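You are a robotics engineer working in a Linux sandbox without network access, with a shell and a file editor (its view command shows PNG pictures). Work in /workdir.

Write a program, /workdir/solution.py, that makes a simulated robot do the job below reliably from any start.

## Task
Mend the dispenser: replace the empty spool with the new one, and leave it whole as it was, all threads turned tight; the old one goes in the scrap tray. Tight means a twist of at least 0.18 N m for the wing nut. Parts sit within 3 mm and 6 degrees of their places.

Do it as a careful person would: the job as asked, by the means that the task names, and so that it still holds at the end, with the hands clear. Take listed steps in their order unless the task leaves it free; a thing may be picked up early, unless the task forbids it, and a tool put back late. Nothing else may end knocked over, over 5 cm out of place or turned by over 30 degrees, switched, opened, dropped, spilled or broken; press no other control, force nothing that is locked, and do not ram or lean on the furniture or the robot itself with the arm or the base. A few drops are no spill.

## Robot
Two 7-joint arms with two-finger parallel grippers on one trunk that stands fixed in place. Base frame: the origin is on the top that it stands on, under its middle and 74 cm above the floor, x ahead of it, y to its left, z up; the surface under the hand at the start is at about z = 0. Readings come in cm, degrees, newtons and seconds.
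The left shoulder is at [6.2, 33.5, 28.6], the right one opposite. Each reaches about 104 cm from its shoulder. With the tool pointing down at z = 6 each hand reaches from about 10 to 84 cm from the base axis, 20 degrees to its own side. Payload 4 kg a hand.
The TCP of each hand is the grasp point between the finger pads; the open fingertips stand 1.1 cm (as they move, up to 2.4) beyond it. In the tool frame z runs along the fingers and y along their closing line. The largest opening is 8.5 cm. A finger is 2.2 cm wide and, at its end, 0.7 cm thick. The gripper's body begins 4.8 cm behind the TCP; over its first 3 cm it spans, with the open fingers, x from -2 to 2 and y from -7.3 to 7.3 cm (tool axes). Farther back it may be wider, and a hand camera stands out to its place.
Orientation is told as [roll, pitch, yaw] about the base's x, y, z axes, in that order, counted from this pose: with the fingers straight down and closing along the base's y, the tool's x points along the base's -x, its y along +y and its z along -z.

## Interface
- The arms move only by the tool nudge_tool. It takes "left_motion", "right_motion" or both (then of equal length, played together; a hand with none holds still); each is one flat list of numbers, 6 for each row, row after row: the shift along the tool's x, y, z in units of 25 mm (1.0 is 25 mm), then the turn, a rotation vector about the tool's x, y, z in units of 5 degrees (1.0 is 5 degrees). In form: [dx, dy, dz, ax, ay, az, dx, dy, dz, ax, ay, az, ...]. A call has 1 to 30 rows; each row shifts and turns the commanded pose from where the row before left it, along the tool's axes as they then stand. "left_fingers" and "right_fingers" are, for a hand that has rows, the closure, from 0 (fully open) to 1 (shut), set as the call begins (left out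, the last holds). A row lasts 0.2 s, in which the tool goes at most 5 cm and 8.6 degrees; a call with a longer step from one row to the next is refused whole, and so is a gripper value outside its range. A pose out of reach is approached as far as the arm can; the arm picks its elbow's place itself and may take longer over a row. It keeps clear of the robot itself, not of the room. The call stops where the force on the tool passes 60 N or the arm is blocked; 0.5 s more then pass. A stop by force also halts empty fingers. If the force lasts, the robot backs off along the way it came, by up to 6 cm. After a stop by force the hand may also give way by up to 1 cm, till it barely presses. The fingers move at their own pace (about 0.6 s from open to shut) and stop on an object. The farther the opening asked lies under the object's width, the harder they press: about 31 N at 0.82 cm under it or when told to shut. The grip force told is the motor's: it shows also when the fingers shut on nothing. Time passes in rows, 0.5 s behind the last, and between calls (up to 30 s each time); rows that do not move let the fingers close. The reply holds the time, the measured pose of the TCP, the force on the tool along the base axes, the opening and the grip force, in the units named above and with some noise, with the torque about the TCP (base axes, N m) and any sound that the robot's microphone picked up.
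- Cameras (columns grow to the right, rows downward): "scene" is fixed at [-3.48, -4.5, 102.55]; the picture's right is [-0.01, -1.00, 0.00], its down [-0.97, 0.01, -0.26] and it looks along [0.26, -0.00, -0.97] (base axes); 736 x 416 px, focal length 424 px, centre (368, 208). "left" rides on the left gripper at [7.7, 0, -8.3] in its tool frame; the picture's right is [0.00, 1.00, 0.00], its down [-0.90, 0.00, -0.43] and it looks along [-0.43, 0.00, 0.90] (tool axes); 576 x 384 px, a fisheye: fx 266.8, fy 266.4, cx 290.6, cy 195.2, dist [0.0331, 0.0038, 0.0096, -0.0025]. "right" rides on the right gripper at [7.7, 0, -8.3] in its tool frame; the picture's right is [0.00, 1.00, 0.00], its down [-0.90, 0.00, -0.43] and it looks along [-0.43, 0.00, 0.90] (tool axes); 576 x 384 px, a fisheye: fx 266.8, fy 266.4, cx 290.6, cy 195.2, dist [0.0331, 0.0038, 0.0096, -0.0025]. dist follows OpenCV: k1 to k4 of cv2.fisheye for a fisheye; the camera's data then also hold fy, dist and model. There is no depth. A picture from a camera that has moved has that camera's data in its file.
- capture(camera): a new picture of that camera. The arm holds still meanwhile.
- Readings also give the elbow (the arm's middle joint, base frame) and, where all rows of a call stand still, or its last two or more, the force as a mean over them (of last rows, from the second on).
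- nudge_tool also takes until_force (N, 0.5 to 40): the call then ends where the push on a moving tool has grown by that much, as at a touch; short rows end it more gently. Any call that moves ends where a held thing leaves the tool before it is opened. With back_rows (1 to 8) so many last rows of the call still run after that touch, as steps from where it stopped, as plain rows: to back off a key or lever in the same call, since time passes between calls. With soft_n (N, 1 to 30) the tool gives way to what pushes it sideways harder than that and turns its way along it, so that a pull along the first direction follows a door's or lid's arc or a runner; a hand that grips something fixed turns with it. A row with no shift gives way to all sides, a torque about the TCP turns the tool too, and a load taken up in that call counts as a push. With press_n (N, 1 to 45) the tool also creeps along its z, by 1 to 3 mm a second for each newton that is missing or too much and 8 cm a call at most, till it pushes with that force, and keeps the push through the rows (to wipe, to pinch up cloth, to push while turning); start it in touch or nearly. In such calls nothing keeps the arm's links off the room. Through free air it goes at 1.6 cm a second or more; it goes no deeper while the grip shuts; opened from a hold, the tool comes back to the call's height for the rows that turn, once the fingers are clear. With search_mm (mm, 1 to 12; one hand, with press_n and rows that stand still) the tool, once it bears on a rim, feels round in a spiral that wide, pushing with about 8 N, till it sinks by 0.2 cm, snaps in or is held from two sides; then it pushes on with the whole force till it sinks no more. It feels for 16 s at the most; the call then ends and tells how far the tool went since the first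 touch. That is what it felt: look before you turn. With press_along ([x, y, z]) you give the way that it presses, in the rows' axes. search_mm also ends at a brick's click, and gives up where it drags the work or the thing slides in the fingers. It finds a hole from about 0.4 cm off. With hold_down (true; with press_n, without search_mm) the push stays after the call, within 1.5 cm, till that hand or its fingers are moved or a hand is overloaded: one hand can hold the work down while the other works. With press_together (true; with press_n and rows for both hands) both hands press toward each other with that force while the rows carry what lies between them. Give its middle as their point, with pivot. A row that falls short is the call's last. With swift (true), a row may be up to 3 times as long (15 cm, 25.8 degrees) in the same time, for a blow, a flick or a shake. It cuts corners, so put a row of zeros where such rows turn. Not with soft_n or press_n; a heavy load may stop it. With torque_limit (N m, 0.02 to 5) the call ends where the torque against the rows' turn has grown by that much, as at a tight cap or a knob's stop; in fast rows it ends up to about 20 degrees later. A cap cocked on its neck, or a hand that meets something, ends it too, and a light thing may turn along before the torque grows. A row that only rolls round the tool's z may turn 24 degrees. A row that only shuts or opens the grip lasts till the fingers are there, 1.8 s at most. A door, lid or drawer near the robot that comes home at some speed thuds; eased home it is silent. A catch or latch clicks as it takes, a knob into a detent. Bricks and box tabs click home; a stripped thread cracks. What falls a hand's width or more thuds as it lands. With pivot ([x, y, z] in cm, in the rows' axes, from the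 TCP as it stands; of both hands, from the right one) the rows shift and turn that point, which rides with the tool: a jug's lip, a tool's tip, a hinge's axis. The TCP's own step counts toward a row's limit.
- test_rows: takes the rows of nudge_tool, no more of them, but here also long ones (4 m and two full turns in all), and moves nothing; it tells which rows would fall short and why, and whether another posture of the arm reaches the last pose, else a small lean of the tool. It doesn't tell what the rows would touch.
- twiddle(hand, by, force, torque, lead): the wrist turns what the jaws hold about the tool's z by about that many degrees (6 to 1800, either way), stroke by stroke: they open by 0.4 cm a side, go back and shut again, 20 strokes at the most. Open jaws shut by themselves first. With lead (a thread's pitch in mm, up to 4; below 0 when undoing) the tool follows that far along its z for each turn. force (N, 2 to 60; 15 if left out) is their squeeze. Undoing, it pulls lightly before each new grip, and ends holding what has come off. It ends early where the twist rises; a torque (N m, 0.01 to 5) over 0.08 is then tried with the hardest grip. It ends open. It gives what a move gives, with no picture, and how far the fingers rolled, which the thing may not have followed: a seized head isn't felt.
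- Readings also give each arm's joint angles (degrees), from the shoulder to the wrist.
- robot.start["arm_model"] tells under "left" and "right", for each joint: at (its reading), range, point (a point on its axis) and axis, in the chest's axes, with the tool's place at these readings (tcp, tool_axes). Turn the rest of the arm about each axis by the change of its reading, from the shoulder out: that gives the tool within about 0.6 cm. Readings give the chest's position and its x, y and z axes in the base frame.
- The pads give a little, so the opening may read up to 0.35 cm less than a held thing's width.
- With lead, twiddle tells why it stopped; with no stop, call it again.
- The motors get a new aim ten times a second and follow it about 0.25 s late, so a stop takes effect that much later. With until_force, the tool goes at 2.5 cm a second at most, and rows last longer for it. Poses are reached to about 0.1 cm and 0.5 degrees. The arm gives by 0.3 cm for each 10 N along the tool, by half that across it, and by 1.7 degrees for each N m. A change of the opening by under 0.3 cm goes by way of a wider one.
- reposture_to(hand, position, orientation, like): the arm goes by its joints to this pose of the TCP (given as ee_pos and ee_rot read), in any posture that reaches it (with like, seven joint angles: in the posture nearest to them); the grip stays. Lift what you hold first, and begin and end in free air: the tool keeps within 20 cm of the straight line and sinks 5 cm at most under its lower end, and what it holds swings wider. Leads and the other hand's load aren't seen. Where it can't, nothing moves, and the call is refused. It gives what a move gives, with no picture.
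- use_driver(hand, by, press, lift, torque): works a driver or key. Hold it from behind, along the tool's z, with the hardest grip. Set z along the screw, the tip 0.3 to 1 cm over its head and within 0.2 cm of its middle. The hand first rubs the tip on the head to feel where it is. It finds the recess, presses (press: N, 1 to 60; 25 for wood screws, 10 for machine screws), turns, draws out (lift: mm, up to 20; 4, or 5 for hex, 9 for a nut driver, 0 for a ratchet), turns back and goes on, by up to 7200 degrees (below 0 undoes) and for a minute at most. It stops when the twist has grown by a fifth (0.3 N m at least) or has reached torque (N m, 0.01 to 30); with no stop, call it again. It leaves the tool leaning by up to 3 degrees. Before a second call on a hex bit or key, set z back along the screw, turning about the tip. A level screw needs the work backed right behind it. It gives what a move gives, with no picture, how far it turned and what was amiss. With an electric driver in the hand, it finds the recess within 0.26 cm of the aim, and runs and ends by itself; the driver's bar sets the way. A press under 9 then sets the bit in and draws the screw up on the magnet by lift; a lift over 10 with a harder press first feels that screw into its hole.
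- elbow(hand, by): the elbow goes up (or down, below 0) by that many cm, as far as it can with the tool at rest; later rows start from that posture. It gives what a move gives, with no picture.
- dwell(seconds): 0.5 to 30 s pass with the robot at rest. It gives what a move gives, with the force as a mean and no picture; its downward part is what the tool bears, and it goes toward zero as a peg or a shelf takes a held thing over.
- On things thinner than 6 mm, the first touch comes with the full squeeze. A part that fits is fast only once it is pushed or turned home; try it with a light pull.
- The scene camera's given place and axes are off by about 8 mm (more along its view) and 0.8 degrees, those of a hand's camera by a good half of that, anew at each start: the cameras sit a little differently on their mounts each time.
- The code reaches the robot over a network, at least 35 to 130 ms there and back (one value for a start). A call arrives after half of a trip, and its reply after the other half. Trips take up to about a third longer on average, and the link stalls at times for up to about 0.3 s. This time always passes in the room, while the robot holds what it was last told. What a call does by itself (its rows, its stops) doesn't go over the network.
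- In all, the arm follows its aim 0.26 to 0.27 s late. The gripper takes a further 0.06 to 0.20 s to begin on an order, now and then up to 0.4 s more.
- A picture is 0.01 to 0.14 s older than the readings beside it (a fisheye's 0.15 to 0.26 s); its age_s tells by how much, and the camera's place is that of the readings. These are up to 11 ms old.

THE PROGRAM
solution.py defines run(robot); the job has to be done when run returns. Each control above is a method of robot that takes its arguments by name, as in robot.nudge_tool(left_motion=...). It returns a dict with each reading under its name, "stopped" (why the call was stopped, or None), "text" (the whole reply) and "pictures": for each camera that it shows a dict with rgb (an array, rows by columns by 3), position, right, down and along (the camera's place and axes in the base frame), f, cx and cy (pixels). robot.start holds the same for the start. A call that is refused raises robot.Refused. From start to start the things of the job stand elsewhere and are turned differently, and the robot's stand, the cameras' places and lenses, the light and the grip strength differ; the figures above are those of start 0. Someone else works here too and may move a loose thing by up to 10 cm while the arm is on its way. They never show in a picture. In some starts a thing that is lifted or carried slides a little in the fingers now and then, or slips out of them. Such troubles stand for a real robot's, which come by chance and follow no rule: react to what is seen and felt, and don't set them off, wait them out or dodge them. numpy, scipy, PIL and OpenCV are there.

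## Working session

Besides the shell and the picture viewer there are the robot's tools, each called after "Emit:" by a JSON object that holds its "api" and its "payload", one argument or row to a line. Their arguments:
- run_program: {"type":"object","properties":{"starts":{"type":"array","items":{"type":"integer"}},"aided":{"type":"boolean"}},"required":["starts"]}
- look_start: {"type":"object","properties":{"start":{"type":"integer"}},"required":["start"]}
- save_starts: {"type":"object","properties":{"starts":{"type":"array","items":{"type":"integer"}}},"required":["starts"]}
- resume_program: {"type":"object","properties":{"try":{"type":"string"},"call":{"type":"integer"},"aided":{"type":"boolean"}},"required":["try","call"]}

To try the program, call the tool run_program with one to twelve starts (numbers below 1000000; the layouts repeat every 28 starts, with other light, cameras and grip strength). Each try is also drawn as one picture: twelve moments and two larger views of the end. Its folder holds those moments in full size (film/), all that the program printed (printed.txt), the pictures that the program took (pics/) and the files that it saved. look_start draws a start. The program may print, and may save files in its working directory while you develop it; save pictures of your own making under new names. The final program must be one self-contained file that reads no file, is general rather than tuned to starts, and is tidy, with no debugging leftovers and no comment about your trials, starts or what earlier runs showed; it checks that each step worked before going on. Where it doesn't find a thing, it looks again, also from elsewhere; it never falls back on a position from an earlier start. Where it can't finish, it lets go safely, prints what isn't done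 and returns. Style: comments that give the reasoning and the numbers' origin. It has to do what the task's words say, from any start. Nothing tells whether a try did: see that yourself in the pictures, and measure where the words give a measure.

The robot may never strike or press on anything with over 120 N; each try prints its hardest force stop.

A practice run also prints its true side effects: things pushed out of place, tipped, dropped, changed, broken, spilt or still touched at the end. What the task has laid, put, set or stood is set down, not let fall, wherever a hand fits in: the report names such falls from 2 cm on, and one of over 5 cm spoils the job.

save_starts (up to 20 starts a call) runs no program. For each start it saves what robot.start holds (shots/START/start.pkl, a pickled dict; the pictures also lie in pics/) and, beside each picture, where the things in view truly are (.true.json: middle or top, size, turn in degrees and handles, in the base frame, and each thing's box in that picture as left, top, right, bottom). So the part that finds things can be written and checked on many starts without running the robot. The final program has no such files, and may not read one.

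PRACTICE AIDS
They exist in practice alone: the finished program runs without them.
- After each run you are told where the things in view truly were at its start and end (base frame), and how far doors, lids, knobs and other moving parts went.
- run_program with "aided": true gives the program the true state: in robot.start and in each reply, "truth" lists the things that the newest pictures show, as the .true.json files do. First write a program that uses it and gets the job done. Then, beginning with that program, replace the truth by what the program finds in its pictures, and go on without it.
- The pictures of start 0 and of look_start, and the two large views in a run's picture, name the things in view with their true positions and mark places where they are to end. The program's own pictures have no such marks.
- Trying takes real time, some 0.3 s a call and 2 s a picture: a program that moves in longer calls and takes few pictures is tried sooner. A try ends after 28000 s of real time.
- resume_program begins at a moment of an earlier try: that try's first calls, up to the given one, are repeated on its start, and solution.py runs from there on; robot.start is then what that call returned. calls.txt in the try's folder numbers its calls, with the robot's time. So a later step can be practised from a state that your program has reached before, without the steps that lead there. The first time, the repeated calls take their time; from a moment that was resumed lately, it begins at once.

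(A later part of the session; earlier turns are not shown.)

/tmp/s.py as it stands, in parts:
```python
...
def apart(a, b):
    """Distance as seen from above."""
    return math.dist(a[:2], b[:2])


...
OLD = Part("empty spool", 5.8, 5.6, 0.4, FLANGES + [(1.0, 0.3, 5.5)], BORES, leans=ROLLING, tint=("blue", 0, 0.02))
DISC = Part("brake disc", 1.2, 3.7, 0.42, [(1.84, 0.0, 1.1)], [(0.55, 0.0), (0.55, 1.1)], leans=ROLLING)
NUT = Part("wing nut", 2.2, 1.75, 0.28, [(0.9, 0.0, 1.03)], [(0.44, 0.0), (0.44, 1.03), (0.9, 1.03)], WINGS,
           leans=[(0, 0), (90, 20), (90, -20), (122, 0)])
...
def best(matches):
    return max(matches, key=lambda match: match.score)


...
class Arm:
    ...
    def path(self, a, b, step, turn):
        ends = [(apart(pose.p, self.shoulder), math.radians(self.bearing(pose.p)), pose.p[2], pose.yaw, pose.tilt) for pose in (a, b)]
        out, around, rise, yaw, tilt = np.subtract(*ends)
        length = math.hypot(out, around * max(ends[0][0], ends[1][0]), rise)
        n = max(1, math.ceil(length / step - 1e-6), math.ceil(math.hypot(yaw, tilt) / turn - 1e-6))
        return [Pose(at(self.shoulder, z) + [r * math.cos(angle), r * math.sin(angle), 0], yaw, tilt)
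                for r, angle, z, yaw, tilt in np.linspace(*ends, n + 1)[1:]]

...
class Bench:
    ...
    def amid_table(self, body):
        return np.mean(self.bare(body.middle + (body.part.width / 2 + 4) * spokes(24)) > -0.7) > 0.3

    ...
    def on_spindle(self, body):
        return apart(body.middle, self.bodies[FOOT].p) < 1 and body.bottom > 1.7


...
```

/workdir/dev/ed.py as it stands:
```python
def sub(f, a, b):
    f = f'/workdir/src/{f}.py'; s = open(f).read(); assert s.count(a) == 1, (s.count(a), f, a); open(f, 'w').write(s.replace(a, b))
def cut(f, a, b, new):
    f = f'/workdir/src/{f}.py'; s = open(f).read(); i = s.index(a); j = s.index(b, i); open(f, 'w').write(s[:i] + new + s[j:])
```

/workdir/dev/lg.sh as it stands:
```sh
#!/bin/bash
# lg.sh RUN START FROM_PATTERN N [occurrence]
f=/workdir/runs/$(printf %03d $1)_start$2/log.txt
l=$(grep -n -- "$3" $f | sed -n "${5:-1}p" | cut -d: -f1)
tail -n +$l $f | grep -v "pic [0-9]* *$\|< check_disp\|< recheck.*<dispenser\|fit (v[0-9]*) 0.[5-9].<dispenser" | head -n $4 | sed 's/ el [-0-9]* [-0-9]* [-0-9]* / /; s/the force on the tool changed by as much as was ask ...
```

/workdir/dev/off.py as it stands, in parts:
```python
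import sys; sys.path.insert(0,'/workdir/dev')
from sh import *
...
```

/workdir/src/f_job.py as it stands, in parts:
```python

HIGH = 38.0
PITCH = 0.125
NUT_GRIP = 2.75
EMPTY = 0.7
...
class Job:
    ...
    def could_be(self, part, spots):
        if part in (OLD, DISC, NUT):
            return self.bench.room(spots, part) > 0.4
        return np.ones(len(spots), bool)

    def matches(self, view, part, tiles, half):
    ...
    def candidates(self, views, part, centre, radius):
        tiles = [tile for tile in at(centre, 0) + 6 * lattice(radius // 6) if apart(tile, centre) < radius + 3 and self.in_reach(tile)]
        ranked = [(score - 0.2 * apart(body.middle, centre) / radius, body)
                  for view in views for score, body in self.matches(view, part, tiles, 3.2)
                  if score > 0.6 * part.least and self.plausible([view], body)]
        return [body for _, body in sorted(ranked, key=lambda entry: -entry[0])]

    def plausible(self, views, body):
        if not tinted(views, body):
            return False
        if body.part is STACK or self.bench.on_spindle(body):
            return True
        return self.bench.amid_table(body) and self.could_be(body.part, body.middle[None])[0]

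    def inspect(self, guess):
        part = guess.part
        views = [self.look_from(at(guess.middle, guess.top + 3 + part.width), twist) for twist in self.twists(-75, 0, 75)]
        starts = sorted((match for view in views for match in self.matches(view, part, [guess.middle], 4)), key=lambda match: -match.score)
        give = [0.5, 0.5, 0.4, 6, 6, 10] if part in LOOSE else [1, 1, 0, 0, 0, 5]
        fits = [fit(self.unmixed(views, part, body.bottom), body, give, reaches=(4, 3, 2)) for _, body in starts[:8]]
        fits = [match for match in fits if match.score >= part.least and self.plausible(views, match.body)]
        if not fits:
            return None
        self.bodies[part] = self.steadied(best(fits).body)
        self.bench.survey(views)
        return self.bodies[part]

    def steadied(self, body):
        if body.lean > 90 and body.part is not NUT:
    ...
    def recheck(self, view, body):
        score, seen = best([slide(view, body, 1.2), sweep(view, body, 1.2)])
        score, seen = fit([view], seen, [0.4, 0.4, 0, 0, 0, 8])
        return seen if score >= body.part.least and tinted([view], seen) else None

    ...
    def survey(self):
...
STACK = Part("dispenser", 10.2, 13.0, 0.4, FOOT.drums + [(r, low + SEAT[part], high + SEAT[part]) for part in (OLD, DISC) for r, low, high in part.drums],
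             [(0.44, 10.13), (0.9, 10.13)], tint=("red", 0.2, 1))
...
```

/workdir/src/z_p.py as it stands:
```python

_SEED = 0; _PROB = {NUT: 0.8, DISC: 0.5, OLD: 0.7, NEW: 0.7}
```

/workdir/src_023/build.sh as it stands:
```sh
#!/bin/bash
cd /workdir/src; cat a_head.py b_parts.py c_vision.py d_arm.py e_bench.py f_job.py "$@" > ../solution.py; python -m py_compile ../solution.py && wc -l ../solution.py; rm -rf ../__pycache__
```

View /tmp/m.png

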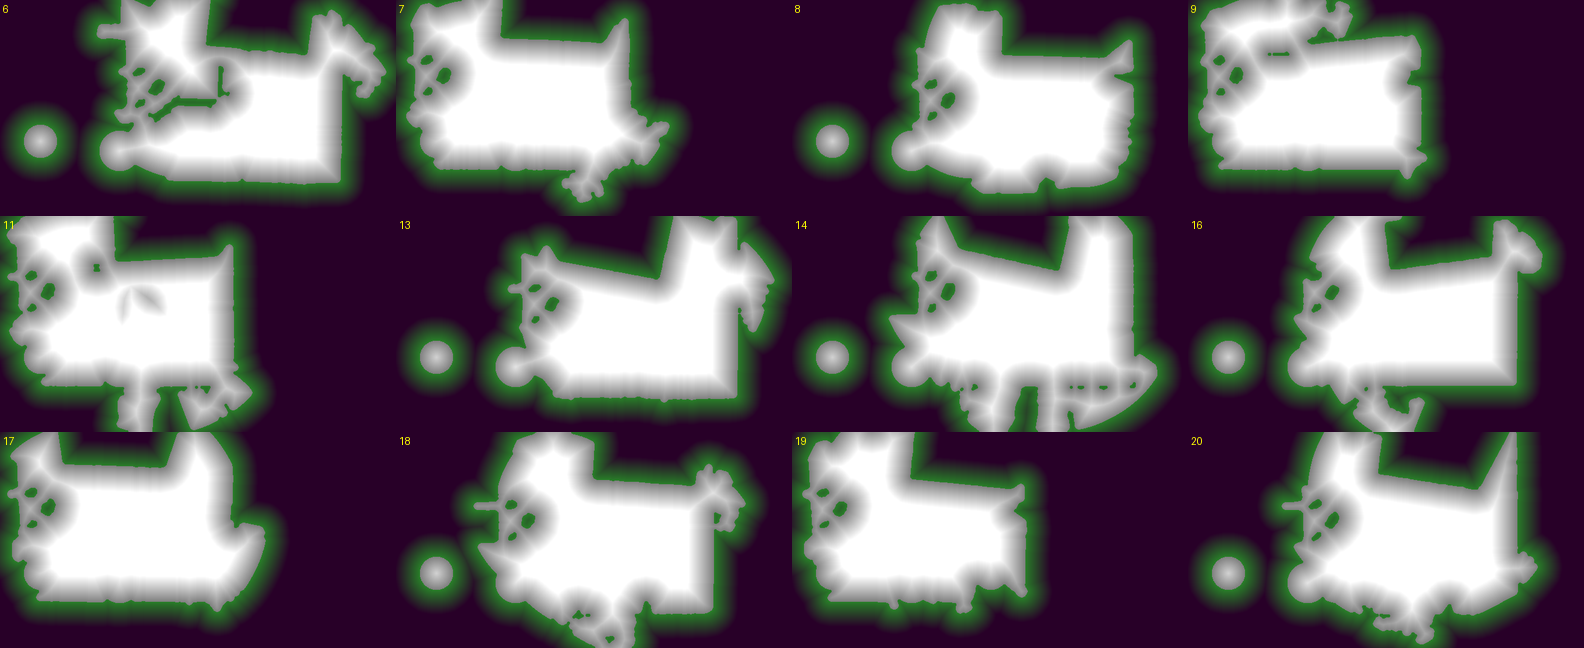

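```bash
cd /workdir; python - <<'E'
import sys; sys.path.insert(0,'/workdir/dev')
from ed import *
sub('f_job','''        ranked = [(score - 0.2 * apart(body.middle, centre) / radius, body)''','''        ranked = [(score - 0.2 * apart(body.middle, centre) / radius + 0.3 * self.bench.amid_table(body), body)''')
sub('f_job','''        if body.part is STACK or self.bench.on_spindle(body):
            return True''','''        if body.part not in PLAIN or self.bench.on_spindle(body):
            return True''')
sub('f_job','''        if part in (OLD, DISC, NUT):
            return self.bench.room''','''        if part in PLAIN:
            return self.bench.room''')
sub('f_job','HIGH = 38.0\n','HIGH = 38.0\nPLAIN = (OLD, DISC, NUT)\n')
sub('f_job','''        starts = sorted((match for view in views for match in self.matches(view, part, [guess.middle], 4)), key=lambda match: -match.score)
''','''        self.bench.survey(views)
        starts = [match for view in views for match in self.matches(view, part, [guess.middle], max(4, part.width / 2))]
        starts.sort(key=lambda match: -match.score)
''')
sub('f_job','''        self.bodies[part] = self.steadied(best(fits).body)
        self.bench.survey(views)
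''','''        self.bodies[part] = self.steadied(best(fits).body)
        self.bench.survey([])
''')
E
grep -h -B1 "recheck.*scrap tray" runs/024*/log.txt | grep fit | cut -c1-100; src/build.sh z_debug.py z_p.py z_fault.py
```

```text
   fit (v18) 0.76<scrap tray 33.71 12.20 1.25 h-0 l0 err 0.21 0.20 tz 1.3 ty -90.0 tt 0> share 0.82 
   fit (v18) 0.70<scrap tray 28.78 -32.74 1.25 h-0 l0 err 0.28 0.26 tz 1.3 ty -90.0 tt 0> share 0.82
   fit (v18) 0.73<scrap tray 33.65 -32.69 1.25 h0 l0 err 0.15 0.31 tz 1.3 ty -90.0 tt 0> share 0.80 
   fit (v18) 0.71<scrap tray 33.69 -27.79 1.25 h-0 l0 err 0.19 0.21 tz 1.3 ty -90.0 tt 0> share 0.84
   fit (v18) 0.72<scrap tray 33.72 12.14 1.25 h0 l0 err 0.22 0.14 tz 1.3 ty -90.0 tt 0> share 0.85 
   fit (v18) 0.67<scrap tray 28.70 -22.81 1.25 h0 l0 err 0.20 0.19 tz 1.3 ty -90.0 tt 0> share 0.82 
   fit (v18) 0.65<scrap tray 33.66 12.20 1.25 h-0 l0 err 0.16 0.20 tz 1.3 ty -90.0 tt 0> share 0.84 
   fit (v18) 0.70<scrap tray 28.72 -28.20 1.25 h0 l0 err 0.22 -0.20 tz 1.3 ty -90.0 tt 0> share 0.82
   fit (v29) 0.59<scrap tray 31.26 -33.25 1.25 h89 l0 err 2.76 -0.25 tz 1.3 ty -90.0 tt 0> share 0.5
   fit (v18) 0.76<scrap tray 33.69 12.18 1.25 h-1 l0 err 0.19 0.18 tz 1.3 ty -90.0 tt 0> share 0.83 
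   fit (v18) 0.64<scrap tray 23.72 -32.86 1.25 h-0 l0 err 0.22 0.14 tz 1.3 ty -90.0 tt 0> share 0.79
   fit (v18) 0.79<scrap tray 33.74 12.20 1.25 h0 l0 err 0.24 0.20 tz 1.3 ty -90.0 tt 0> share 0.83 
1262 ../solution.py
```

Emit:
{"api": "run_program", "payload": {
  "starts": [22,23,24,25,27,35,0,2,3,4,5,6],
  "aided": true
}}

```text
start 22: the program ran to its end; ended at 5787 s after 2090 calls; force stops 0; side effects: none; picture: runs/025_start22/film.png
truly, at the start (base frame, cm): dispenser foot middle [37.6, -16.3, 4.9], turned -112.0 degrees; spool middle [21.6, -16.7, 2.9], turned -102.0 degrees; brake disc middle [37.6, -16.3, 8.5], turned -112.0 degrees; wing nut middle [37.6, -16.3, 10.2], turned -112.0 degrees; empty spool middle [37.6, -16.3, 5.0], turned -112.0 degrees; scrap tray top [33.5, 12.0, 0.4], turned -90.0 degrees; leaflet middle [59.7, -13.5, 13.3], turned -93.0 degrees; scrap tray middle [33.5, 12.0, 1.3], turned -90.0 degrees
truly, at the end (base frame, cm): dispenser foot middle [37.6, -16.3, 4.9], turned -112.0 degrees; spool middle [21.6, -16.7, 2.9], turned -102.0 degrees; brake disc middle [37.7, -16.3, 8.5], turned -112.0 degrees; wing nut middle [36.1, -27.1, 1.1], turned -109.0 degrees; empty spool middle [37.7, -16.3, 5.0], turned -112.0 degrees; scrap tray top [30.8, 9.3, 0.4], turned -119.0 degrees; wheel stopper middle [26.5, 69.5, 0.7], turned 60.0 degrees; sample case middle [30.5, 53.0, 1.1], turned -90.0 degrees; case lid middle [46.5, 53.0, 2.5], turned -88.0 degrees
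wing nut: INJECTED drop
wing nut: the fingers missed the wing nut
wing nut: the wing nut is nowhere to be seen
wing nut: the wing nut is not where it seemed to be
wing nut: no pose of the hand reaches the place
wing nut: no pose of the hand reaches the place
wing nut: no pose of the hand reaches the place
wing nut: no pose of the hand reaches the place
wing nut: no pose of the hand reaches the place
wing nut: no pose of the hand reaches the place
wing nut: no pose of the hand reaches the place
wing nut: no pose of the hand reaches the place
Stopped: gave up on the wing nut. Not done: take the wing nut off; take the brake disc off; put the empty spool in the scrap tray; put the new spool on; put the brake disc back; screw the wing nut on and tighten it

start 23: the program ran to its end; ended at 1021 s after 425 calls; force stops 0; side effects: none; picture: runs/025_start23/film.png
truly, at the start (base frame, cm): dispenser foot middle [26.2, -3.1, 4.9], turned -141.0 degrees; spool middle [32.4, -18.4, 2.9], turned -73.0 degrees; brake disc middle [26.2, -3.1, 8.5], turned -141.0 degrees; wing nut middle [26.2, -3.1, 10.2], turned -141.0 degrees; empty spool middle [26.2, -3.1, 5.0], turned -141.0 degrees; scrap tray top [33.5, 22.0, 0.4], turned -90.0 degrees; leaflet middle [61.4, 3.5, 13.3], turned -92.0 degrees; scrap tray middle [33.5, 22.0, 1.3], turned -90.0 degrees
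truly, at the end (base frame, cm): dispenser foot middle [26.2, -3.1, 4.9], turned -141.0 degrees; spool middle [26.2, -3.2, 5.0], turned -160.0 degrees; brake disc middle [26.2, -3.1, 8.5], turned -126.0 degrees; wing nut middle [26.2, -3.1, 10.2], turned -13.0 degrees; empty spool middle [31.8, 21.2, 3.3], turned -92.0 degrees; scrap tray top [33.5, 22.0, 0.4], turned -90.0 degrees; sample case middle [30.5, 63.0, 1.1], turned -90.0 degrees; scrap tray middle [33.5, 22.0, 1.3], turned -90.0 degrees; ball stopper middle [26.5, 46.0, 1.1], turned -90.0 degrees; case lid middle [46.5, 63.0, 2.5], turned -88.0 degrees; two-hole stopper middle [39.5, 46.5, 0.7], turned -55.0 degrees; leaflet middle [61.4, 3.5, 13.3], turned -92.0 degrees; wheel stopper middle [26.5, 79.5, 0.7], turned 60.0 degrees; strap buckle middle [33.0, 39.5, 0.7], turned -30.0 degrees
wing nut: INJECTED drop
brake disc: INJECTED drop
empty spool: INJECTED drop
new spool: INJECTED drop
new spool: stopped in row 7 (right hand): the held thing left the tool; the commanded pose is now the measured one
wing nut: INJECTED drop
The dispenser is mended.

start 24: the program ran to its end; ended at 939 s after 1349 calls; force stops 0; side effects: none; picture: runs/025_start24/film.png
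truly, at the start (base frame, cm): dispenser foot middle [17.2, -55.8, 4.9], turned -84.0 degrees; spool middle [31.9, -75.1, 2.9], turned 28.0 degrees; brake disc middle [17.2, -55.8, 8.5], turned -84.0 degrees; wing nut middle [17.2, -55.8, 10.2], turned -84.0 degrees; empty spool middle [17.2, -55.8, 5.0], turned -84.0 degrees; scrap tray top [23.5, -33.0, 0.4], turned -90.0 degrees; stock carton middle [55.5, 10.0, 5.0], turned -93.0 degrees; case lid middle [36.5, 8.0, 2.5], turned -88.0 degrees; two-hole stopper middle [29.5, -8.5, 0.7], turned -55.0 degrees; sample case middle [20.5, 8.0, 1.1], turned -90.0 degrees; strap buckle middle [23.0, -15.5, 0.7], turned -30.0 degrees
truly, at the end (base frame, cm): dispenser foot middle [17.2, -55.8, 4.9], turned -84.0 degrees; spool middle [22.7, -70.8, 2.9], turned -117.0 degrees; brake disc middle [11.7, -70.8, 0.6], turned -101.0 degrees; wing nut middle [2.2, -61.3, 1.1], turned 172.0 degrees; empty spool middle [23.7, -32.8, 3.3], turned -19.0 degrees; scrap tray top [23.5, -33.0, 0.4], turned -90.0 degrees; case lid middle [36.5, 8.0, 2.5], turned -88.0 degrees; sample case middle [20.5, 8.0, 1.1], turned -90.0 degrees; leaflet middle [48.1, -44.9, 13.3], turned -100.0 degrees; two-hole stopper middle [29.5, -8.5, 0.7], turned -55.0 degrees; ball stopper middle [16.5, -9.0, 1.1], turned -90.0 degrees; scrap tray middle [23.5, -33.0, 1.3], turned -90.0 degrees; strap buckle middle [23.0, -15.5, 0.7], turned -30.0 degrees; wheel stopper middle [16.5, 24.5, 0.7], turned 60.0 degrees; stock carton middle [55.5, 10.0, 5.0], turned -93.0 degrees
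wing nut: INJECTED drop
empty spool: INJECTED drop
new spool: INJECTED drop
new spool: no pose of the hand reaches the place
new spool: no pose of the hand reaches the place
new spool: no pose of the hand reaches the place
new spool: no pose of the hand reaches the place
new spool: no pose of the hand reaches the place
new spool: no pose of the hand reaches the place
new spool: no pose of the hand reaches the place
new spool: no pose of the hand reaches the place
new spool: no pose of the hand reaches the place
new spool: no pose of the hand reaches the place
Stopped: gave up on the new spool. Not done: put the new spool on; put the brake disc back; screw the wing nut on and tighten it

start 25: the program ran to its end; ended at 921 s after 371 calls; force stops 0; side effects: none; picture: runs/025_start25/film.png
truly, at the start (base frame, cm): dispenser foot middle [39.0, -12.2, 4.9], turned -63.0 degrees; spool middle [23.2, -2.5, 2.9], turned -58.0 degrees; brake disc middle [39.0, -12.2, 8.5], turned -63.0 degrees; wing nut middle [39.0, -12.2, 10.2], turned -63.0 degrees; empty spool middle [39.0, -12.2, 5.0], turned -63.0 degrees; scrap tray top [33.5, 12.0, 0.4], turned -90.0 degrees; leaflet middle [60.9, -7.0, 13.3], turned -88.0 degrees; scrap tray middle [33.5, 12.0, 1.3], turned -90.0 degrees; strap buckle middle [33.0, 29.5, 0.7], turned -30.0 degrees
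truly, at the end (base frame, cm): dispenser foot middle [39.0, -12.3, 4.9], turned -63.0 degrees; spool middle [39.0, -12.3, 5.0], turned -93.0 degrees; brake disc middle [38.9, -12.3, 8.5], turned 31.0 degrees; wing nut middle [39.0, -12.3, 10.2], turned -36.0 degrees; empty spool middle [33.6, 12.2, 3.3], turned -39.0 degrees; scrap tray top [33.5, 12.0, 0.4], turned -90.0 degrees; leaflet middle [60.9, -7.0, 13.3], turned -88.0 degrees; case lid middle [46.5, 53.0, 2.5], turned -88.0 degrees; sample case middle [30.5, 53.0, 1.1], turned -90.0 degrees; scrap tray middle [33.5, 12.0, 1.3], turned -90.0 degrees; two-hole stopper middle [39.5, 36.5, 0.7], turned -55.0 degrees; ball stopper middle [26.5, 36.0, 1.1], turned -90.0 degrees; strap buckle middle [33.0, 29.5, 0.7], turned -30.0 degrees; wheel stopper middle [26.5, 69.5, 0.7], turned 60.0 degrees; stock carton middle [65.5, 55.0, 5.0], turned -93.0 degrees
wing nut: INJECTED drop
brake disc: INJECTED drop
empty spool: INJECTED drop
wing nut: INJECTED drop
The dispenser is mended.

start 27: the program ran to its end; ended at 1492 s after 332 calls; force stops 0; side effects: none; picture: runs/025_start27/film.png
truly, at the start (base frame, cm): dispenser foot middle [31.7, -48.3, 4.9], turned -109.0 degrees; spool middle [34.2, -66.3, 2.9], turned -139.0 degrees; brake disc middle [31.7, -48.3, 8.5], turned -109.0 degrees; wing nut middle [31.7, -48.3, 10.2], turned -109.0 degrees; empty spool middle [31.7, -48.3, 5.0], turned -109.0 degrees; scrap tray top [28.5, -23.0, 0.4], turned -90.0 degrees; leaflet middle [55.8, -49.3, 13.3], turned -92.0 degrees; two-hole stopper middle [34.5, 1.5, 0.7], turned -55.0 degrees; strap buckle middle [28.0, -5.5, 0.7], turned -30.0 degrees; case lid middle [41.5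, 18.0, 2.5], turned -88.0 degrees; scrap tray middle [28.5, -23.0, 1.3], turned -90.0 degrees
truly, at the end (base frame, cm): dispenser foot middle [31.6, -48.3, 4.9], turned -109.0 degrees; spool middle [34.2, -66.3, 2.9], turned -139.0 degrees; brake disc middle [31.6, -48.3, 8.5], turned -109.0 degrees; wing nut middle [18.2, -60.8, 0.7], turned 138.0 degrees; empty spool middle [31.6, -48.3, 5.0], turned -109.0 degrees; scrap tray top [28.5, -23.0, 0.4], turned -90.0 degrees; case lid middle [41.5, 18.0, 2.5], turned -88.0 degrees; sample case middle [25.5, 18.0, 1.1], turned -90.0 degrees; two-hole stopper middle [34.5, 1.5, 0.7], turned -55.0 degrees; stock carton middle [60.5, 20.0, 5.0], turned -93.0 degrees; leaflet middle [55.8, -49.3, 13.3], turned -92.0 degrees; ball stopper middle [21.5, 1.0, 1.1], turned -90.0 degrees; strap buckle middle [28.0, -5.5, 0.7], turned -30.0 degrees; wheel stopper middle [21.5, 34.5, 0.7], turned 60.0 degrees
wing nut: INJECTED drop
wing nut: the fingers met something on the way down to the wing nut
wing nut: the fingers met something on the way down to the wing nut
wing nut: the fingers met something on the way down to the wing nut
wing nut: a place is out of reach
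wing nut: a place is out of reach
wing nut: a place is out of reach
wing nut: a place is out of reach
wing nut: a place is out of reach
wing nut: a place is out of reach
wing nut: a place is out of reach
wing nut: a place is out of reach
Stopped: gave up on the wing nut. Not done: take the wing nut off; take the brake disc off; put the empty spool in the scrap tray; put the new spool on; put the brake disc back; screw the wing nut on and tighten it

start 35: the program ran to its end; ended at 708 s after 307 calls; force stops 0; side effects: none; picture: runs/025_start35/film.png
truly, at the start (base frame, cm): dispenser foot middle [24.1, -10.2, 4.9], turned -92.0 degrees; spool middle [38.6, -21.6, 2.9], turned 123.0 degrees; brake disc middle [24.1, -10.2, 8.5], turned -92.0 degrees; wing nut middle [24.1, -10.2, 10.2], turned -92.0 degrees; empty spool middle [24.1, -10.2, 5.0], turned -92.0 degrees; scrap tray top [33.5, 12.0, 0.4], turned -90.0 degrees; leaflet middle [58.0, -15.6, 13.3], turned -93.0 degrees; scrap tray middle [33.5, 12.0, 1.3], turned -90.0 degrees; strap buckle middle [33.0, 29.5, 0.7], turned -30.0 degrees
truly, at the end (base frame, cm): dispenser foot middle [24.0, -10.2, 4.9], turned -92.0 degrees; spool middle [24.1, -10.1, 5.0], turned 150.0 degrees; brake disc middle [24.0, -10.1, 8.5], turned -93.0 degrees; wing nut middle [24.0, -10.2, 10.2], turned -16.0 degrees; empty spool middle [33.8, 12.2, 3.3], turned -76.0 degrees; scrap tray top [33.5, 12.0, 0.4], turned -90.0 degrees; case lid middle [46.5, 53.0, 2.5], turned -88.0 degrees; sample case middle [30.5, 53.0, 1.1], turned -90.0 degrees; scrap tray middle [33.5, 12.0, 1.3], turned -90.0 degrees; two-hole stopper middle [39.5, 36.5, 0.7], turned -55.0 degrees; leaflet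 middle [58.0, -15.6, 13.3], turned -93.0 degrees; ball stopper middle [26.5, 36.0, 1.1], turned -90.0 degrees; strap buckle middle [33.0, 29.5, 0.7], turned -30.0 degrees; wheel stopper middle [26.5, 69.5, 0.7], turned 60.0 degrees; stock carton middle [65.5, 55.0, 5.0], turned -93.0 degrees
wing nut: INJECTED drop
new spool: INJECTED drop
The dispenser is mended.

start 0: the program ran to its end; ended at 1517 s after 530 calls; force stops 0; side effects: none; picture: runs/025_start0/film.png
truly, at the start (base frame, cm): dispenser foot middle [26.6, -6.3, 4.9], turned -65.0 degrees; spool middle [12.0, -19.1, 2.9], turned -33.0 degrees; brake disc middle [26.6, -6.3, 8.5], turned -65.0 degrees; wing nut middle [26.6, -6.3, 10.2], turned -65.0 degrees; empty spool middle [26.6, -6.3, 5.0], turned -65.0 degrees; scrap tray top [28.5, 17.0, 0.4], turned -90.0 degrees; leaflet middle [51.1, -11.2, 13.3], turned -79.0 degrees; scrap tray middle [28.5, 17.0, 1.3], turned -90.0 degrees; strap buckle middle [28.0, 34.5, 0.7], turned -30.0 degrees
truly, at the end (base frame, cm): dispenser foot middle [26.5, -6.2, 4.9], turned -65.0 degrees; spool middle [26.5, -6.2, 5.0], turned -71.0 degrees; brake disc middle [25.2, -5.4, 9.5], turned -95.0 degrees; wing nut middle [32.1, -20.2, 0.7], turned 7.0 degrees; empty spool middle [28.6, 17.3, 3.3], turned -51.0 degrees; scrap tray top [28.5, 17.0, 0.4], turned -90.0 degrees; leaflet middle [51.1, -11.2, 13.3], turned -79.0 degrees; case lid middle [41.5, 58.0, 2.5], turned -88.0 degrees; sample case middle [25.5, 58.0, 1.1], turned -90.0 degrees; two-hole stopper middle [34.5, 41.5, 0.7], turned -55.0 degrees; ball stopper middle [21.5, 41.0, 1.1], turned -90.0 degrees; strap buckle middle [28.0, 34.5, 0.7], turned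 -30.0 degrees; stock carton middle [60.5, 60.0, 5.0], turned -93.0 degrees; wheel stopper middle [21.5, 74.5, 0.7], turned 60.0 degrees
wing nut: INJECTED drop
brake disc: INJECTED drop
wing nut: INJECTED drop
Stopped: gave up on the wing nut. Not done: screw the wing nut on and tighten it

start 2: the program ran to its end; ended at 884 s after 365 calls; force stops 0; side effects: none; picture: runs/025_start2/film.png
truly, at the start (base frame, cm): dispenser foot middle [27.1, 3.1, 4.9], turned -141.0 degrees; spool middle [41.8, -21.9, 2.9], turned -97.0 degrees; brake disc middle [27.1, 3.1, 8.5], turned -141.0 degrees; wing nut middle [27.1, 3.1, 10.2], turned -141.0 degrees; empty spool middle [27.1, 3.1, 5.0], turned -141.0 degrees; scrap tray top [33.5, 22.0, 0.4], turned -90.0 degrees; scrap tray middle [33.5, 22.0, 1.3], turned -90.0 degrees; leaflet middle [59.4, 7.5, 13.3], turned -98.0 degrees; strap buckle middle [33.0, 39.5, 0.7], turned -30.0 degrees; two-hole stopper middle [39.5, 46.5, 0.7], turned -55.0 degrees; ball stopper middle [26.5, 46.0, 1.1], turned -90.0 degrees
truly, at the end (base frame, cm): dispenser foot middle [27.1, 3.1, 4.9], turned -141.0 degrees; spool middle [27.1, 3.1, 5.0], turned -35.0 degrees; brake disc middle [27.1, 3.1, 8.5], turned -142.0 degrees; wing nut middle [27.1, 3.1, 10.2], turned -10.0 degrees; empty spool middle [33.9, 22.3, 3.3], turned 91.0 degrees; scrap tray top [33.5, 22.0, 0.4], turned -90.0 degrees; scrap tray middle [33.5, 22.0, 1.3], turned -90.0 degrees; sample case middle [30.5, 63.0, 1.1], turned -90.0 degrees; leaflet middle [59.4, 7.5, 13.3], turned -98.0 degrees; ball stopper middle [26.5, 46.0, 1.1], turned -90.0 degrees; case lid middle [46.5, 63.0, 2.5], turned -88.0 degrees; two-hole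 stopper middle [39.5, 46.5, 0.7], turned -55.0 degrees; wheel stopper middle [26.5, 79.5, 0.7], turned 60.0 degrees; strap buckle middle [33.0, 39.5, 0.7], turned -30.0 degrees
wing nut: INJECTED drop
empty spool: INJECTED drop
brake disc: INJECTED drop
wing nut: INJECTED drop
The dispenser is mended.

start 3: the program ran to its end; ended at 1021 s after 431 calls; force stops 0; side effects: none; picture: runs/025_start3/film.png
truly, at the start (base frame, cm): dispenser foot middle [22.9, -13.2, 4.9], turned -53.0 degrees; spool middle [40.0, -13.8, 2.9], turned -118.0 degrees; brake disc middle [22.9, -13.2, 8.5], turned -53.0 degrees; wing nut middle [22.9, -13.2, 10.2], turned -53.0 degrees; empty spool middle [22.9, -13.2, 5.0], turned -53.0 degrees; scrap tray top [33.5, 12.0, 0.4], turned -90.0 degrees; leaflet middle [56.2, -5.8, 13.3], turned -91.0 degrees; scrap tray middle [33.5, 12.0, 1.3], turned -90.0 degrees
truly, at the end (base frame, cm): dispenser foot middle [22.9, -13.1, 4.9], turned -53.0 degrees; spool middle [23.0, -13.1, 5.0], turned -130.0 degrees; brake disc middle [23.0, -13.2, 8.5], turned -59.0 degrees; wing nut middle [22.9, -13.1, 10.2], turned 161.0 degrees; empty spool middle [33.6, 12.0, 3.3], turned -50.0 degrees; scrap tray top [33.5, 12.0, 0.4], turned -90.0 degrees; case lid middle [46.5, 53.0, 2.5], turned -88.0 degrees; sample case middle [30.5, 53.0, 1.1], turned -90.0 degrees; two-hole stopper middle [39.5, 36.5, 0.7], turned -55.0 degrees; leaflet middle [56.2, -5.8, 13.3], turned -91.0 degrees; scrap tray middle [33.5, 12.0, 1.3], turned -90.0 degrees; ball stopper middle [26.5, 36.0, 1.1], turned -90.0 degrees; strap buckle middle [33.0, 29.5, 0.7], turned -30.0 degrees; wheel stopper middle [26.5, 69.5, 0.7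], turned 60.0 degrees; stock carton middle [65.5, 55.0, 5.0], turned -93.0 degrees
wing nut: INJECTED drop
empty spool: INJECTED drop
new spool: INJECTED drop
wing nut: INJECTED drop
The dispenser is mended.

start 4: the program ran to its end; ended at 712 s after 385 calls; force stops 0; side effects: none; picture: runs/025_start4/film.png
truly, at the start (base frame, cm): dispenser foot middle [24.8, 2.8, 4.9], turned -123.0 degrees; spool middle [29.7, -13.2, 2.9], turned 98.0 degrees; brake disc middle [24.8, 2.8, 8.5], turned -123.0 degrees; wing nut middle [24.8, 2.8, 10.2], turned -123.0 degrees; empty spool middle [24.8, 2.8, 5.0], turned -123.0 degrees; scrap tray top [33.5, 22.0, 0.4], turned -90.0 degrees; leaflet middle [60.9, 0.1, 13.3], turned -86.0 degrees; strap buckle middle [33.0, 39.5, 0.7], turned -30.0 degrees; scrap tray middle [33.5, 22.0, 1.3], turned -90.0 degrees; two-hole stopper middle [39.5, 46.5, 0.7], turned -55.0 degrees; ball stopper middle [26.5, 46.0, 1.1], turned -90.0 degrees
truly, at the end (base frame, cm): dispenser foot middle [24.8, 2.8, 4.9], turned -123.0 degrees; spool middle [28.2, -19.0, 2.7], turned 40.0 degrees; brake disc middle [16.8, 16.5, 0.6], turned -110.0 degrees; wing nut middle [40.6, 5.5, 1.1], turned -132.0 degrees; empty spool middle [33.6, 22.4, 3.3], turned -162.0 degrees; scrap tray top [33.5, 22.0, 0.4], turned -90.0 degrees; sample case middle [30.5, 63.0, 1.1], turned -90.0 degrees; ball stopper middle [26.5, 46.0, 1.1], turned -90.0 degrees; case lid middle [46.5, 63.0, 2.5], turned -88.0 degrees; two-hole stopper middle [39.5, 46.5, 0.7], turned -55.0 degrees; wheel stopper middle [26.5, 79.5, 0.7], turned 60.0 degrees; strap buckle middle [33.0, 39.5, 0.7], turned -30.0 degrees; leaflet middle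 [60.9, 0.1, 13.3], turned -86.0 degrees
wing nut: the wing nut slipped out
new spool: stopped in row 4 (right hand): the force on the tool changed by as much as was asked; the commanded pose now lies on the row's line, as far along as the tool got
new spool: INJECTED drop
new spool: no pose of the hand reaches the place
new spool: no pose of the hand reaches the place
new spool: no pose of the hand reaches the place
new spool: no pose of the hand reaches the place
new spool: no pose of the hand reaches the place
Stopped: gave up on the new spool. Not done: put the new spool on; put the brake disc back; screw the wing nut on and tighten it

start 5: the program ran to its end; ended at 3864 s after 1304 calls; force stops 1, the hardest at 60 N; side effects: none; picture: runs/025_start5/film.png
truly, at the start (base frame, cm): dispenser foot middle [23.3, -58.6, 4.9], turned -139.0 degrees; spool middle [18.3, -75.7, 2.9], turned 116.0 degrees; brake disc middle [23.3, -58.6, 8.5], turned -139.0 degrees; wing nut middle [23.3, -58.6, 10.2], turned -139.0 degrees; empty spool middle [23.3, -58.6, 5.0], turned -139.0 degrees; scrap tray top [23.5, -33.0, 0.4], turned -90.0 degrees; stock carton middle [55.5, 10.0, 5.0], turned -93.0 degrees; case lid middle [36.5, 8.0, 2.5], turned -88.0 degrees; two-hole stopper middle [29.5, -8.5, 0.7], turned -55.0 degrees; leaflet middle [46.6, -48.6, 13.3], turned -87.0 degrees; strap buckle middle [23.0, -15.5, 0.7], turned -30.0 degrees
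truly, at the end (base frame, cm): dispenser foot middle [23.3, -58.6, 4.9], turned -139.0 degrees; spool middle [23.3, -58.7, 5.0], turned -116.0 degrees; brake disc middle [23.3, -58.6, 8.5], turned -130.0 degrees; wing nut middle [23.3, -58.6, 10.2], turned -139.0 degrees; empty spool middle [20.9, -35.1, 3.3], turned -116.0 degrees; scrap tray top [24.4, -34.1, 0.4], turned -93.0 degrees; stock carton middle [54.5, 37.0, 6.0], turned -88.0 degrees; scrap tray middle [24.4, -34.1, 1.3], turned -93.0 degrees; leaflet middle [55.4, -49.6, 13.3], turned -90.0 degrees
empty spool: INJECTED drop
empty spool: the empty spool is nowhere to be seen
empty spool: stopped in row 30 (right hand): the force on the tool passed its limit at 60 N (the readings are from after the stop); the commanded pose is now the measured one
new spool: the new spool slipped out
new spool: INJECTED drop
new spool: the new spool does not go down the spindle
brake disc: INJECTED drop
The dispenser is mended.

start 6: the program ran to its end; ended at 4609 s after 1050 calls; force stops 0; side effects: scrap tray was pushed out of place; picture: runs/025_start6/film.png
truly, at the start (base frame, cm): dispenser foot middle [21.9, -52.1, 4.9], turned -61.0 degrees; spool middle [26.3, -80.2, 2.9], turned 171.0 degrees; brake disc middle [21.9, -52.1, 8.5], turned -61.0 degrees; wing nut middle [21.9, -52.1, 10.2], turned -61.0 degrees; empty spool middle [21.9, -52.1, 5.0], turned -61.0 degrees; scrap tray top [28.5, -33.0, 0.4], turned -90.0 degrees; leaflet middle [53.8, -57.7, 13.3], turned -95.0 degrees; case lid middle [41.5, 8.0, 2.5], turned -88.0 degrees; two-hole stopper middle [34.5, -8.5, 0.7], turned -55.0 degrees; stock carton middle [60.5, 10.0, 5.0], turned -93.0 degrees; strap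 buckle middle [28.0, -15.5, 0.7], turned -30.0 degrees; ball stopper middle [21.5, -9.0, 1.1], turned -90.0 degrees; sample case middle [25.5, 8.0, 1.1], turned -90.0 degrees
truly, at the end (base frame, cm): dispenser foot middle [21.9, -52.1, 4.9], turned -61.0 degrees; spool middle [21.9, -52.1, 5.0], turned -80.0 degrees; brake disc middle [22.0, -52.1, 8.5], turned -49.0 degrees; wing nut middle [8.6, -59.5, 1.1], turned -153.0 degrees; empty spool middle [29.5, -32.9, 3.3], turned -7.0 degrees; scrap tray top [26.1, -31.1, 0.4], turned -49.0 degrees; scrap tray middle [26.1, -31.1, 1.3], turned -49.0 degrees; strap buckle middle [28.0, -15.5, 0.7], turned -30.0 degrees; ball stopper middle [21.5, -9.0, 1.1], turned -90.0 degrees; case lid middle [41.5, 8.0, 2.5], turned -88.0 degrees; sample case middle [25.5, 8.0, 1.1], turned -90.0 degrees; two-hole stopper middle [34.5, -8.5, 0.7], turned -55.0 degrees; wheel stopper middle [21.5, 24.5, 0.7], turned 60.0 degrees; stock carton middle [60.5, 10.0, 5.0], turned -93.0 degrees
wing nut: INJECTED drop
brake disc: INJECTED drop
new spool: INJECTED drop
brake disc: INJECTED drop
wing nut: INJECTED drop
wing nut: the fingers missed the wing nut
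wing nut: the wing nut is not where it seemed to be
wing nut: stopped in row 17 (right hand): the held thing left the tool; the commanded pose is now the measured one
wing nut: the wing nut is not where it seemed to be
wing nut: the fingers missed the wing nut
wing nut: the wing nut is not where it seemed to be
wing nut: the fingers met something on the way down to the wing nut
wing nut: the fingers met something on the way down to the wing nut
wing nut: the wing nut is not where it seemed to be
wing nut: the fingers met something on the way down to the wing nut
wing nut: the wing nut is not where it seemed to be
Stopped: gave up on the wing nut. Not done: screw the wing nut on and tighten it
```

```bash
cd /workdir; cat > dev/ev.sh <<'E'
#!/bin/bash
# ev.sh RUN START [N] : high-level events after the first fault
f=/workdir/runs/$(printf %03d $1)_start$2/log.txt
grep -n -A${A:-0} "FAULT\|left the tool\|^ *! \|< inspect\|> inspect\|< choose\|> shift\|> park\|< release\|> recover\|< recheck" $f | grep -v "recheck.*<dispenser\|recheck.*<scrap" | awk -v s=${S:-0} -F: '$1>=s' | sed 's/ *\([<>!]\)/ \1/; s/wing nut/nut/g; s/generator = //; s/< recheck v[0-9]* <[^>]*>/< recheck/; s/< release <[^>]*>/< release/' | cut -c1-${W:-130} | head -n ${3:-60}
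E
chmod +x dev/ev.sh; dev/lg.sh 25 22 FAULT 8; dev/ev.sh 25 22 60
```

```text
FAULT nut
249 r n2 {'right': 0.45} p 37.52 -22.01 12.69 r -0.1 0.1 -94.5 F 0.4 0.3 -0.6 Tz 0.0 gap 4.7 q7 70 N(36.1 -27.1 1.1 y-109 t180) dH[-5.24 -1.00 9.93] heard: thud
251 r n3 {'right': 1.0} p 37.51 -22.01 12.69 r -0.1 0.1 -94.5 F 0.0 0.7 -0.4 Tz -0.01 gap 0.0 q7 70  dH[-5.24 -0.99 9.93]
! set_down Trouble('INJECTED drop')
! park Trouble('INJECTED drop')
> recover nut
252 r n3 {'right': 0.71} p 37.51 -22.01 12.69 r -0.1 0.1 -94.5 F -1.0 -0.1 0.0 Tz -0.01 gap 2.49 q7 70 
255 r n10 {'until': 8} p 37.57 -21.96 17.66 r 0.0 0.1 -94.5 F -0.1 -0.4 0.2 Tz 0.0 gap 2.49 q7 68 
28: > inspect <scrap tray 33.36 11.70 1.25 h0 l0 err -0.14 -0.30 tz 1.3 ty -90.0 tt 0>
39: < inspect = <scrap tray 33.69 12.26 1.25 h1 l0 err 0.19 0.26 tz 1.3 ty -90.0 tt 0> [3.2s]
43: > inspect <new spool 21.54 -16.90 2.90 h0 l0 err -0.06 -0.20 tz 2.9 ty -102.0 tt 0>
56: < inspect = <new spool 21.58 -16.65 2.90 h1 l0 err -0.02 0.05 tz 2.9 ty -102.0 tt 0> [4.4s]
58: > shift nut method
60: < choose (P[37.6 -16.3 11.8 y-112 t0], True) [0.8s]
67: < recheck = <nut 37.60 -16.28 10.20 h-112 l0 err -0.00 0.02 tz 10.2 ty -112.0 tt 0> [0.1s]
138: > park
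140: < choose (P[34.8 -32.0 2.8 y-178 t0], None) [2.3s]
142:   FAULT nut
145: ! set_down Trouble('INJECTED drop')
146: ! park Trouble('INJECTED drop')
147: > recover nut
157: > inspect <nut 35.91 -15.67 10.01 h75 l90 err -0.19 11.43 tz 1.1 ty -109.0 tt 180>
172: > inspect <nut 36.00 -27.07 1.10 h75 l0 err -0.10 0.03 tz 1.1 ty -109.0 tt 180>
187: > inspect <nut 37.51 -18.30 10.01 h120 l90 err 1.41 8.80 tz 1.1 ty -109.0 tt 180>
207: > inspect <nut 40.13 -12.81 2.46 h-75 l90 err 4.03 14.29 tz 1.1 ty -109.0 tt 180>
222: > inspect <nut 33.75 -14.41 2.46 h105 l90 err -2.35 12.69 tz 1.1 ty -109.0 tt 180>
237: > inspect <nut 24.82 -16.24 6.71 h-75 l90 err -11.28 10.86 tz 1.1 ty -109.0 tt 180>
257: > inspect <nut 41.18 -15.86 8.81 h-75 l90 err 5.08 11.24 tz 1.1 ty -109.0 tt 180>
272: > inspect <nut 36.23 -20.09 2.46 h-150 l90 err 0.13 7.01 tz 1.1 ty -109.0 tt 180>
287: > inspect <nut 41.00 -17.15 2.46 h-90 l90 err 4.90 9.95 tz 1.1 ty -109.0 tt 180>
307: > inspect <nut 33.64 -17.62 2.46 h60 l90 err -2.46 9.48 tz 1.1 ty -109.0 tt 180>
322: > inspect <nut 36.03 -12.36 2.46 h-15 l90 err -0.07 14.74 tz 1.1 ty -109.0 tt 180>
337: > inspect <nut 36.64 8.42 1.50 h60 l0 err 0.54 35.52 tz 1.1 ty -109.0 tt 180>
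357: > inspect <nut 20.91 -15.02 6.71 h45 l90 err -15.19 12.08 tz 1.1 ty -109.0 tt 180>
372: > inspect <nut 22.71 -19.83 0.91 h-105 l90 err -13.39 7.27 tz 1.1 ty -109.0 tt 180>
387: > inspect <nut 35.38 11.32 1.31 h-15 l90 err -0.72 38.42 tz 1.1 ty -109.0 tt 180>
407: > inspect <nut 21.11 -18.52 6.71 h135 l90 err -14.99 8.58 tz 1.1 ty -109.0 tt 180>
422: > inspect <nut 17.64 -13.88 0.73 h60 l122 err -18.46 13.22 tz 1.1 ty -109.0 tt 180>
437: > inspect <nut 21.26 -47.76 0.73 h30 l122 err -14.84 -20.66 tz 1.1 ty -109.0 tt 180>
454: > inspect <nut 35.76 -8.40 0.73 h-120 l122 err -0.34 18.70 tz 1.1 ty -109.0 tt 180>
469: > inspect <nut 42.77 -46.13 0.91 h-105 l90 err 6.67 -19.03 tz 1.1 ty -109.0 tt 180>
484: > inspect <nut 42.03 -21.14 2.46 h-120 l90 err 5.93 5.96 tz 1.1 ty -109.0 tt 180>
504: > inspect <nut 32.38 -10.15 0.73 h-90 l122 err -3.72 16.95 tz 1.1 ty -109.0 tt 180>
519: > inspect <nut 50.58 -48.27 0.73 h-45 l122 err 14.48 -21.17 tz 1.1 ty -109.0 tt 180>
534: > inspect <nut 29.11 -46.00 0.73 h105 l122 err -6.99 -18.90 tz 1.1 ty -109.0 tt 180>
554: > inspect <nut 28.14 6.18 0.91 h135 l90 err -7.96 33.28 tz 1.1 ty -109.0 tt 180>
569: > inspect <nut 35.24 14.51 1.13 h45 l122 err -0.86 41.61 tz 1.1 ty -109.0 tt 180>
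584: > inspect <nut 28.14 17.72 1.31 h30 l90 err -7.96 44.82 tz 1.1 ty -109.0 tt 180>
600: < inspect = <nut 27.79 17.48 1.49 h49 l91 err -8.31 44.58 tz 1.1 ty -109.0 tt 180> [19.8s]
602: < choose (P[27.4 17.8 3.0 y-117 t0], False) [1.2s]
606: < recheck = <nut 27.77 16.94 1.49 h66 l91 err -8.33 44.04 tz 1.1 ty -109.0 tt 180> [0.2s]
614: ! pick Trouble('the fingers missed the nut')
615: > recover nut
625: > inspect <nut 34.05 11.37 1.31 h-30 l90 err -2.05 38.47 tz 1.1 ty -109.0 tt 180>
640: > inspect <nut 27.92 17.70 0.73 h15 l122 err -8.18 44.80 tz 1.1 ty -109.0 tt 180>
655: > inspect <nut 31.49 6.47 1.13 h105 l122 err -4.61 33.57 tz 1.1 ty -109.0 tt 180>
675: > inspect <nut 22.32 6.74 0.73 h105 l122 err -13.78 33.84 tz 1.1 ty -109.0 tt 180>
690: > inspect <nut 35.19 -9.66 2.46 h-45 l90 err -0.91 17.44 tz 1.1 ty -109.0 tt 180>
705: > inspect <nut 24.16 10.85 1.10 h60 l0 err -11.94 37.95 tz 1.1 ty -109.0 tt 180>
725: > inspect <nut 39.09 11.94 1.31 h-60 l90 err 2.99 39.04 tz 1.1 ty -109.0 tt 180>
740: > inspect <nut 20.56 9.27 0.91 h-45 l90 err -15.54 36.37 tz 1.1 ty -109.0 tt 180>
755: > inspect <nut 36.80 14.58 1.50 h150 l0 err 0.70 41.68 tz 1.1 ty -109.0 tt 180>
776: > inspect <nut 36.16 28.73 0.91 h-90 l90 err 0.06 55.83 tz 1.1 ty -109.0 tt 180>
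786: > inspect <nut 37.58 2.11 0.91 h-15 l90 err 1.48 29.21 tz 1.1 ty -109.0 tt 180>
801: > inspect <nut 33.15 0.33 0.73 h-150 l122 err -2.95 27.43 tz 1.1 ty -109.0 tt 180>
821: > inspect <nut 31.03 10.70 1.31 h180 l90 err -5.07 37.80 tz 1.1 ty -109.0 tt 180>
836: > inspect <nut 29.28 2.89 0.73 h-60 l122 err -6.82 29.99 tz 1.1 ty -109.0 tt 180>
851: > inspect <nut 28.23 6.33 0.91 h-135 l90 err -7.87 33.43 tz 1.1 ty -109.0 tt 180>
```

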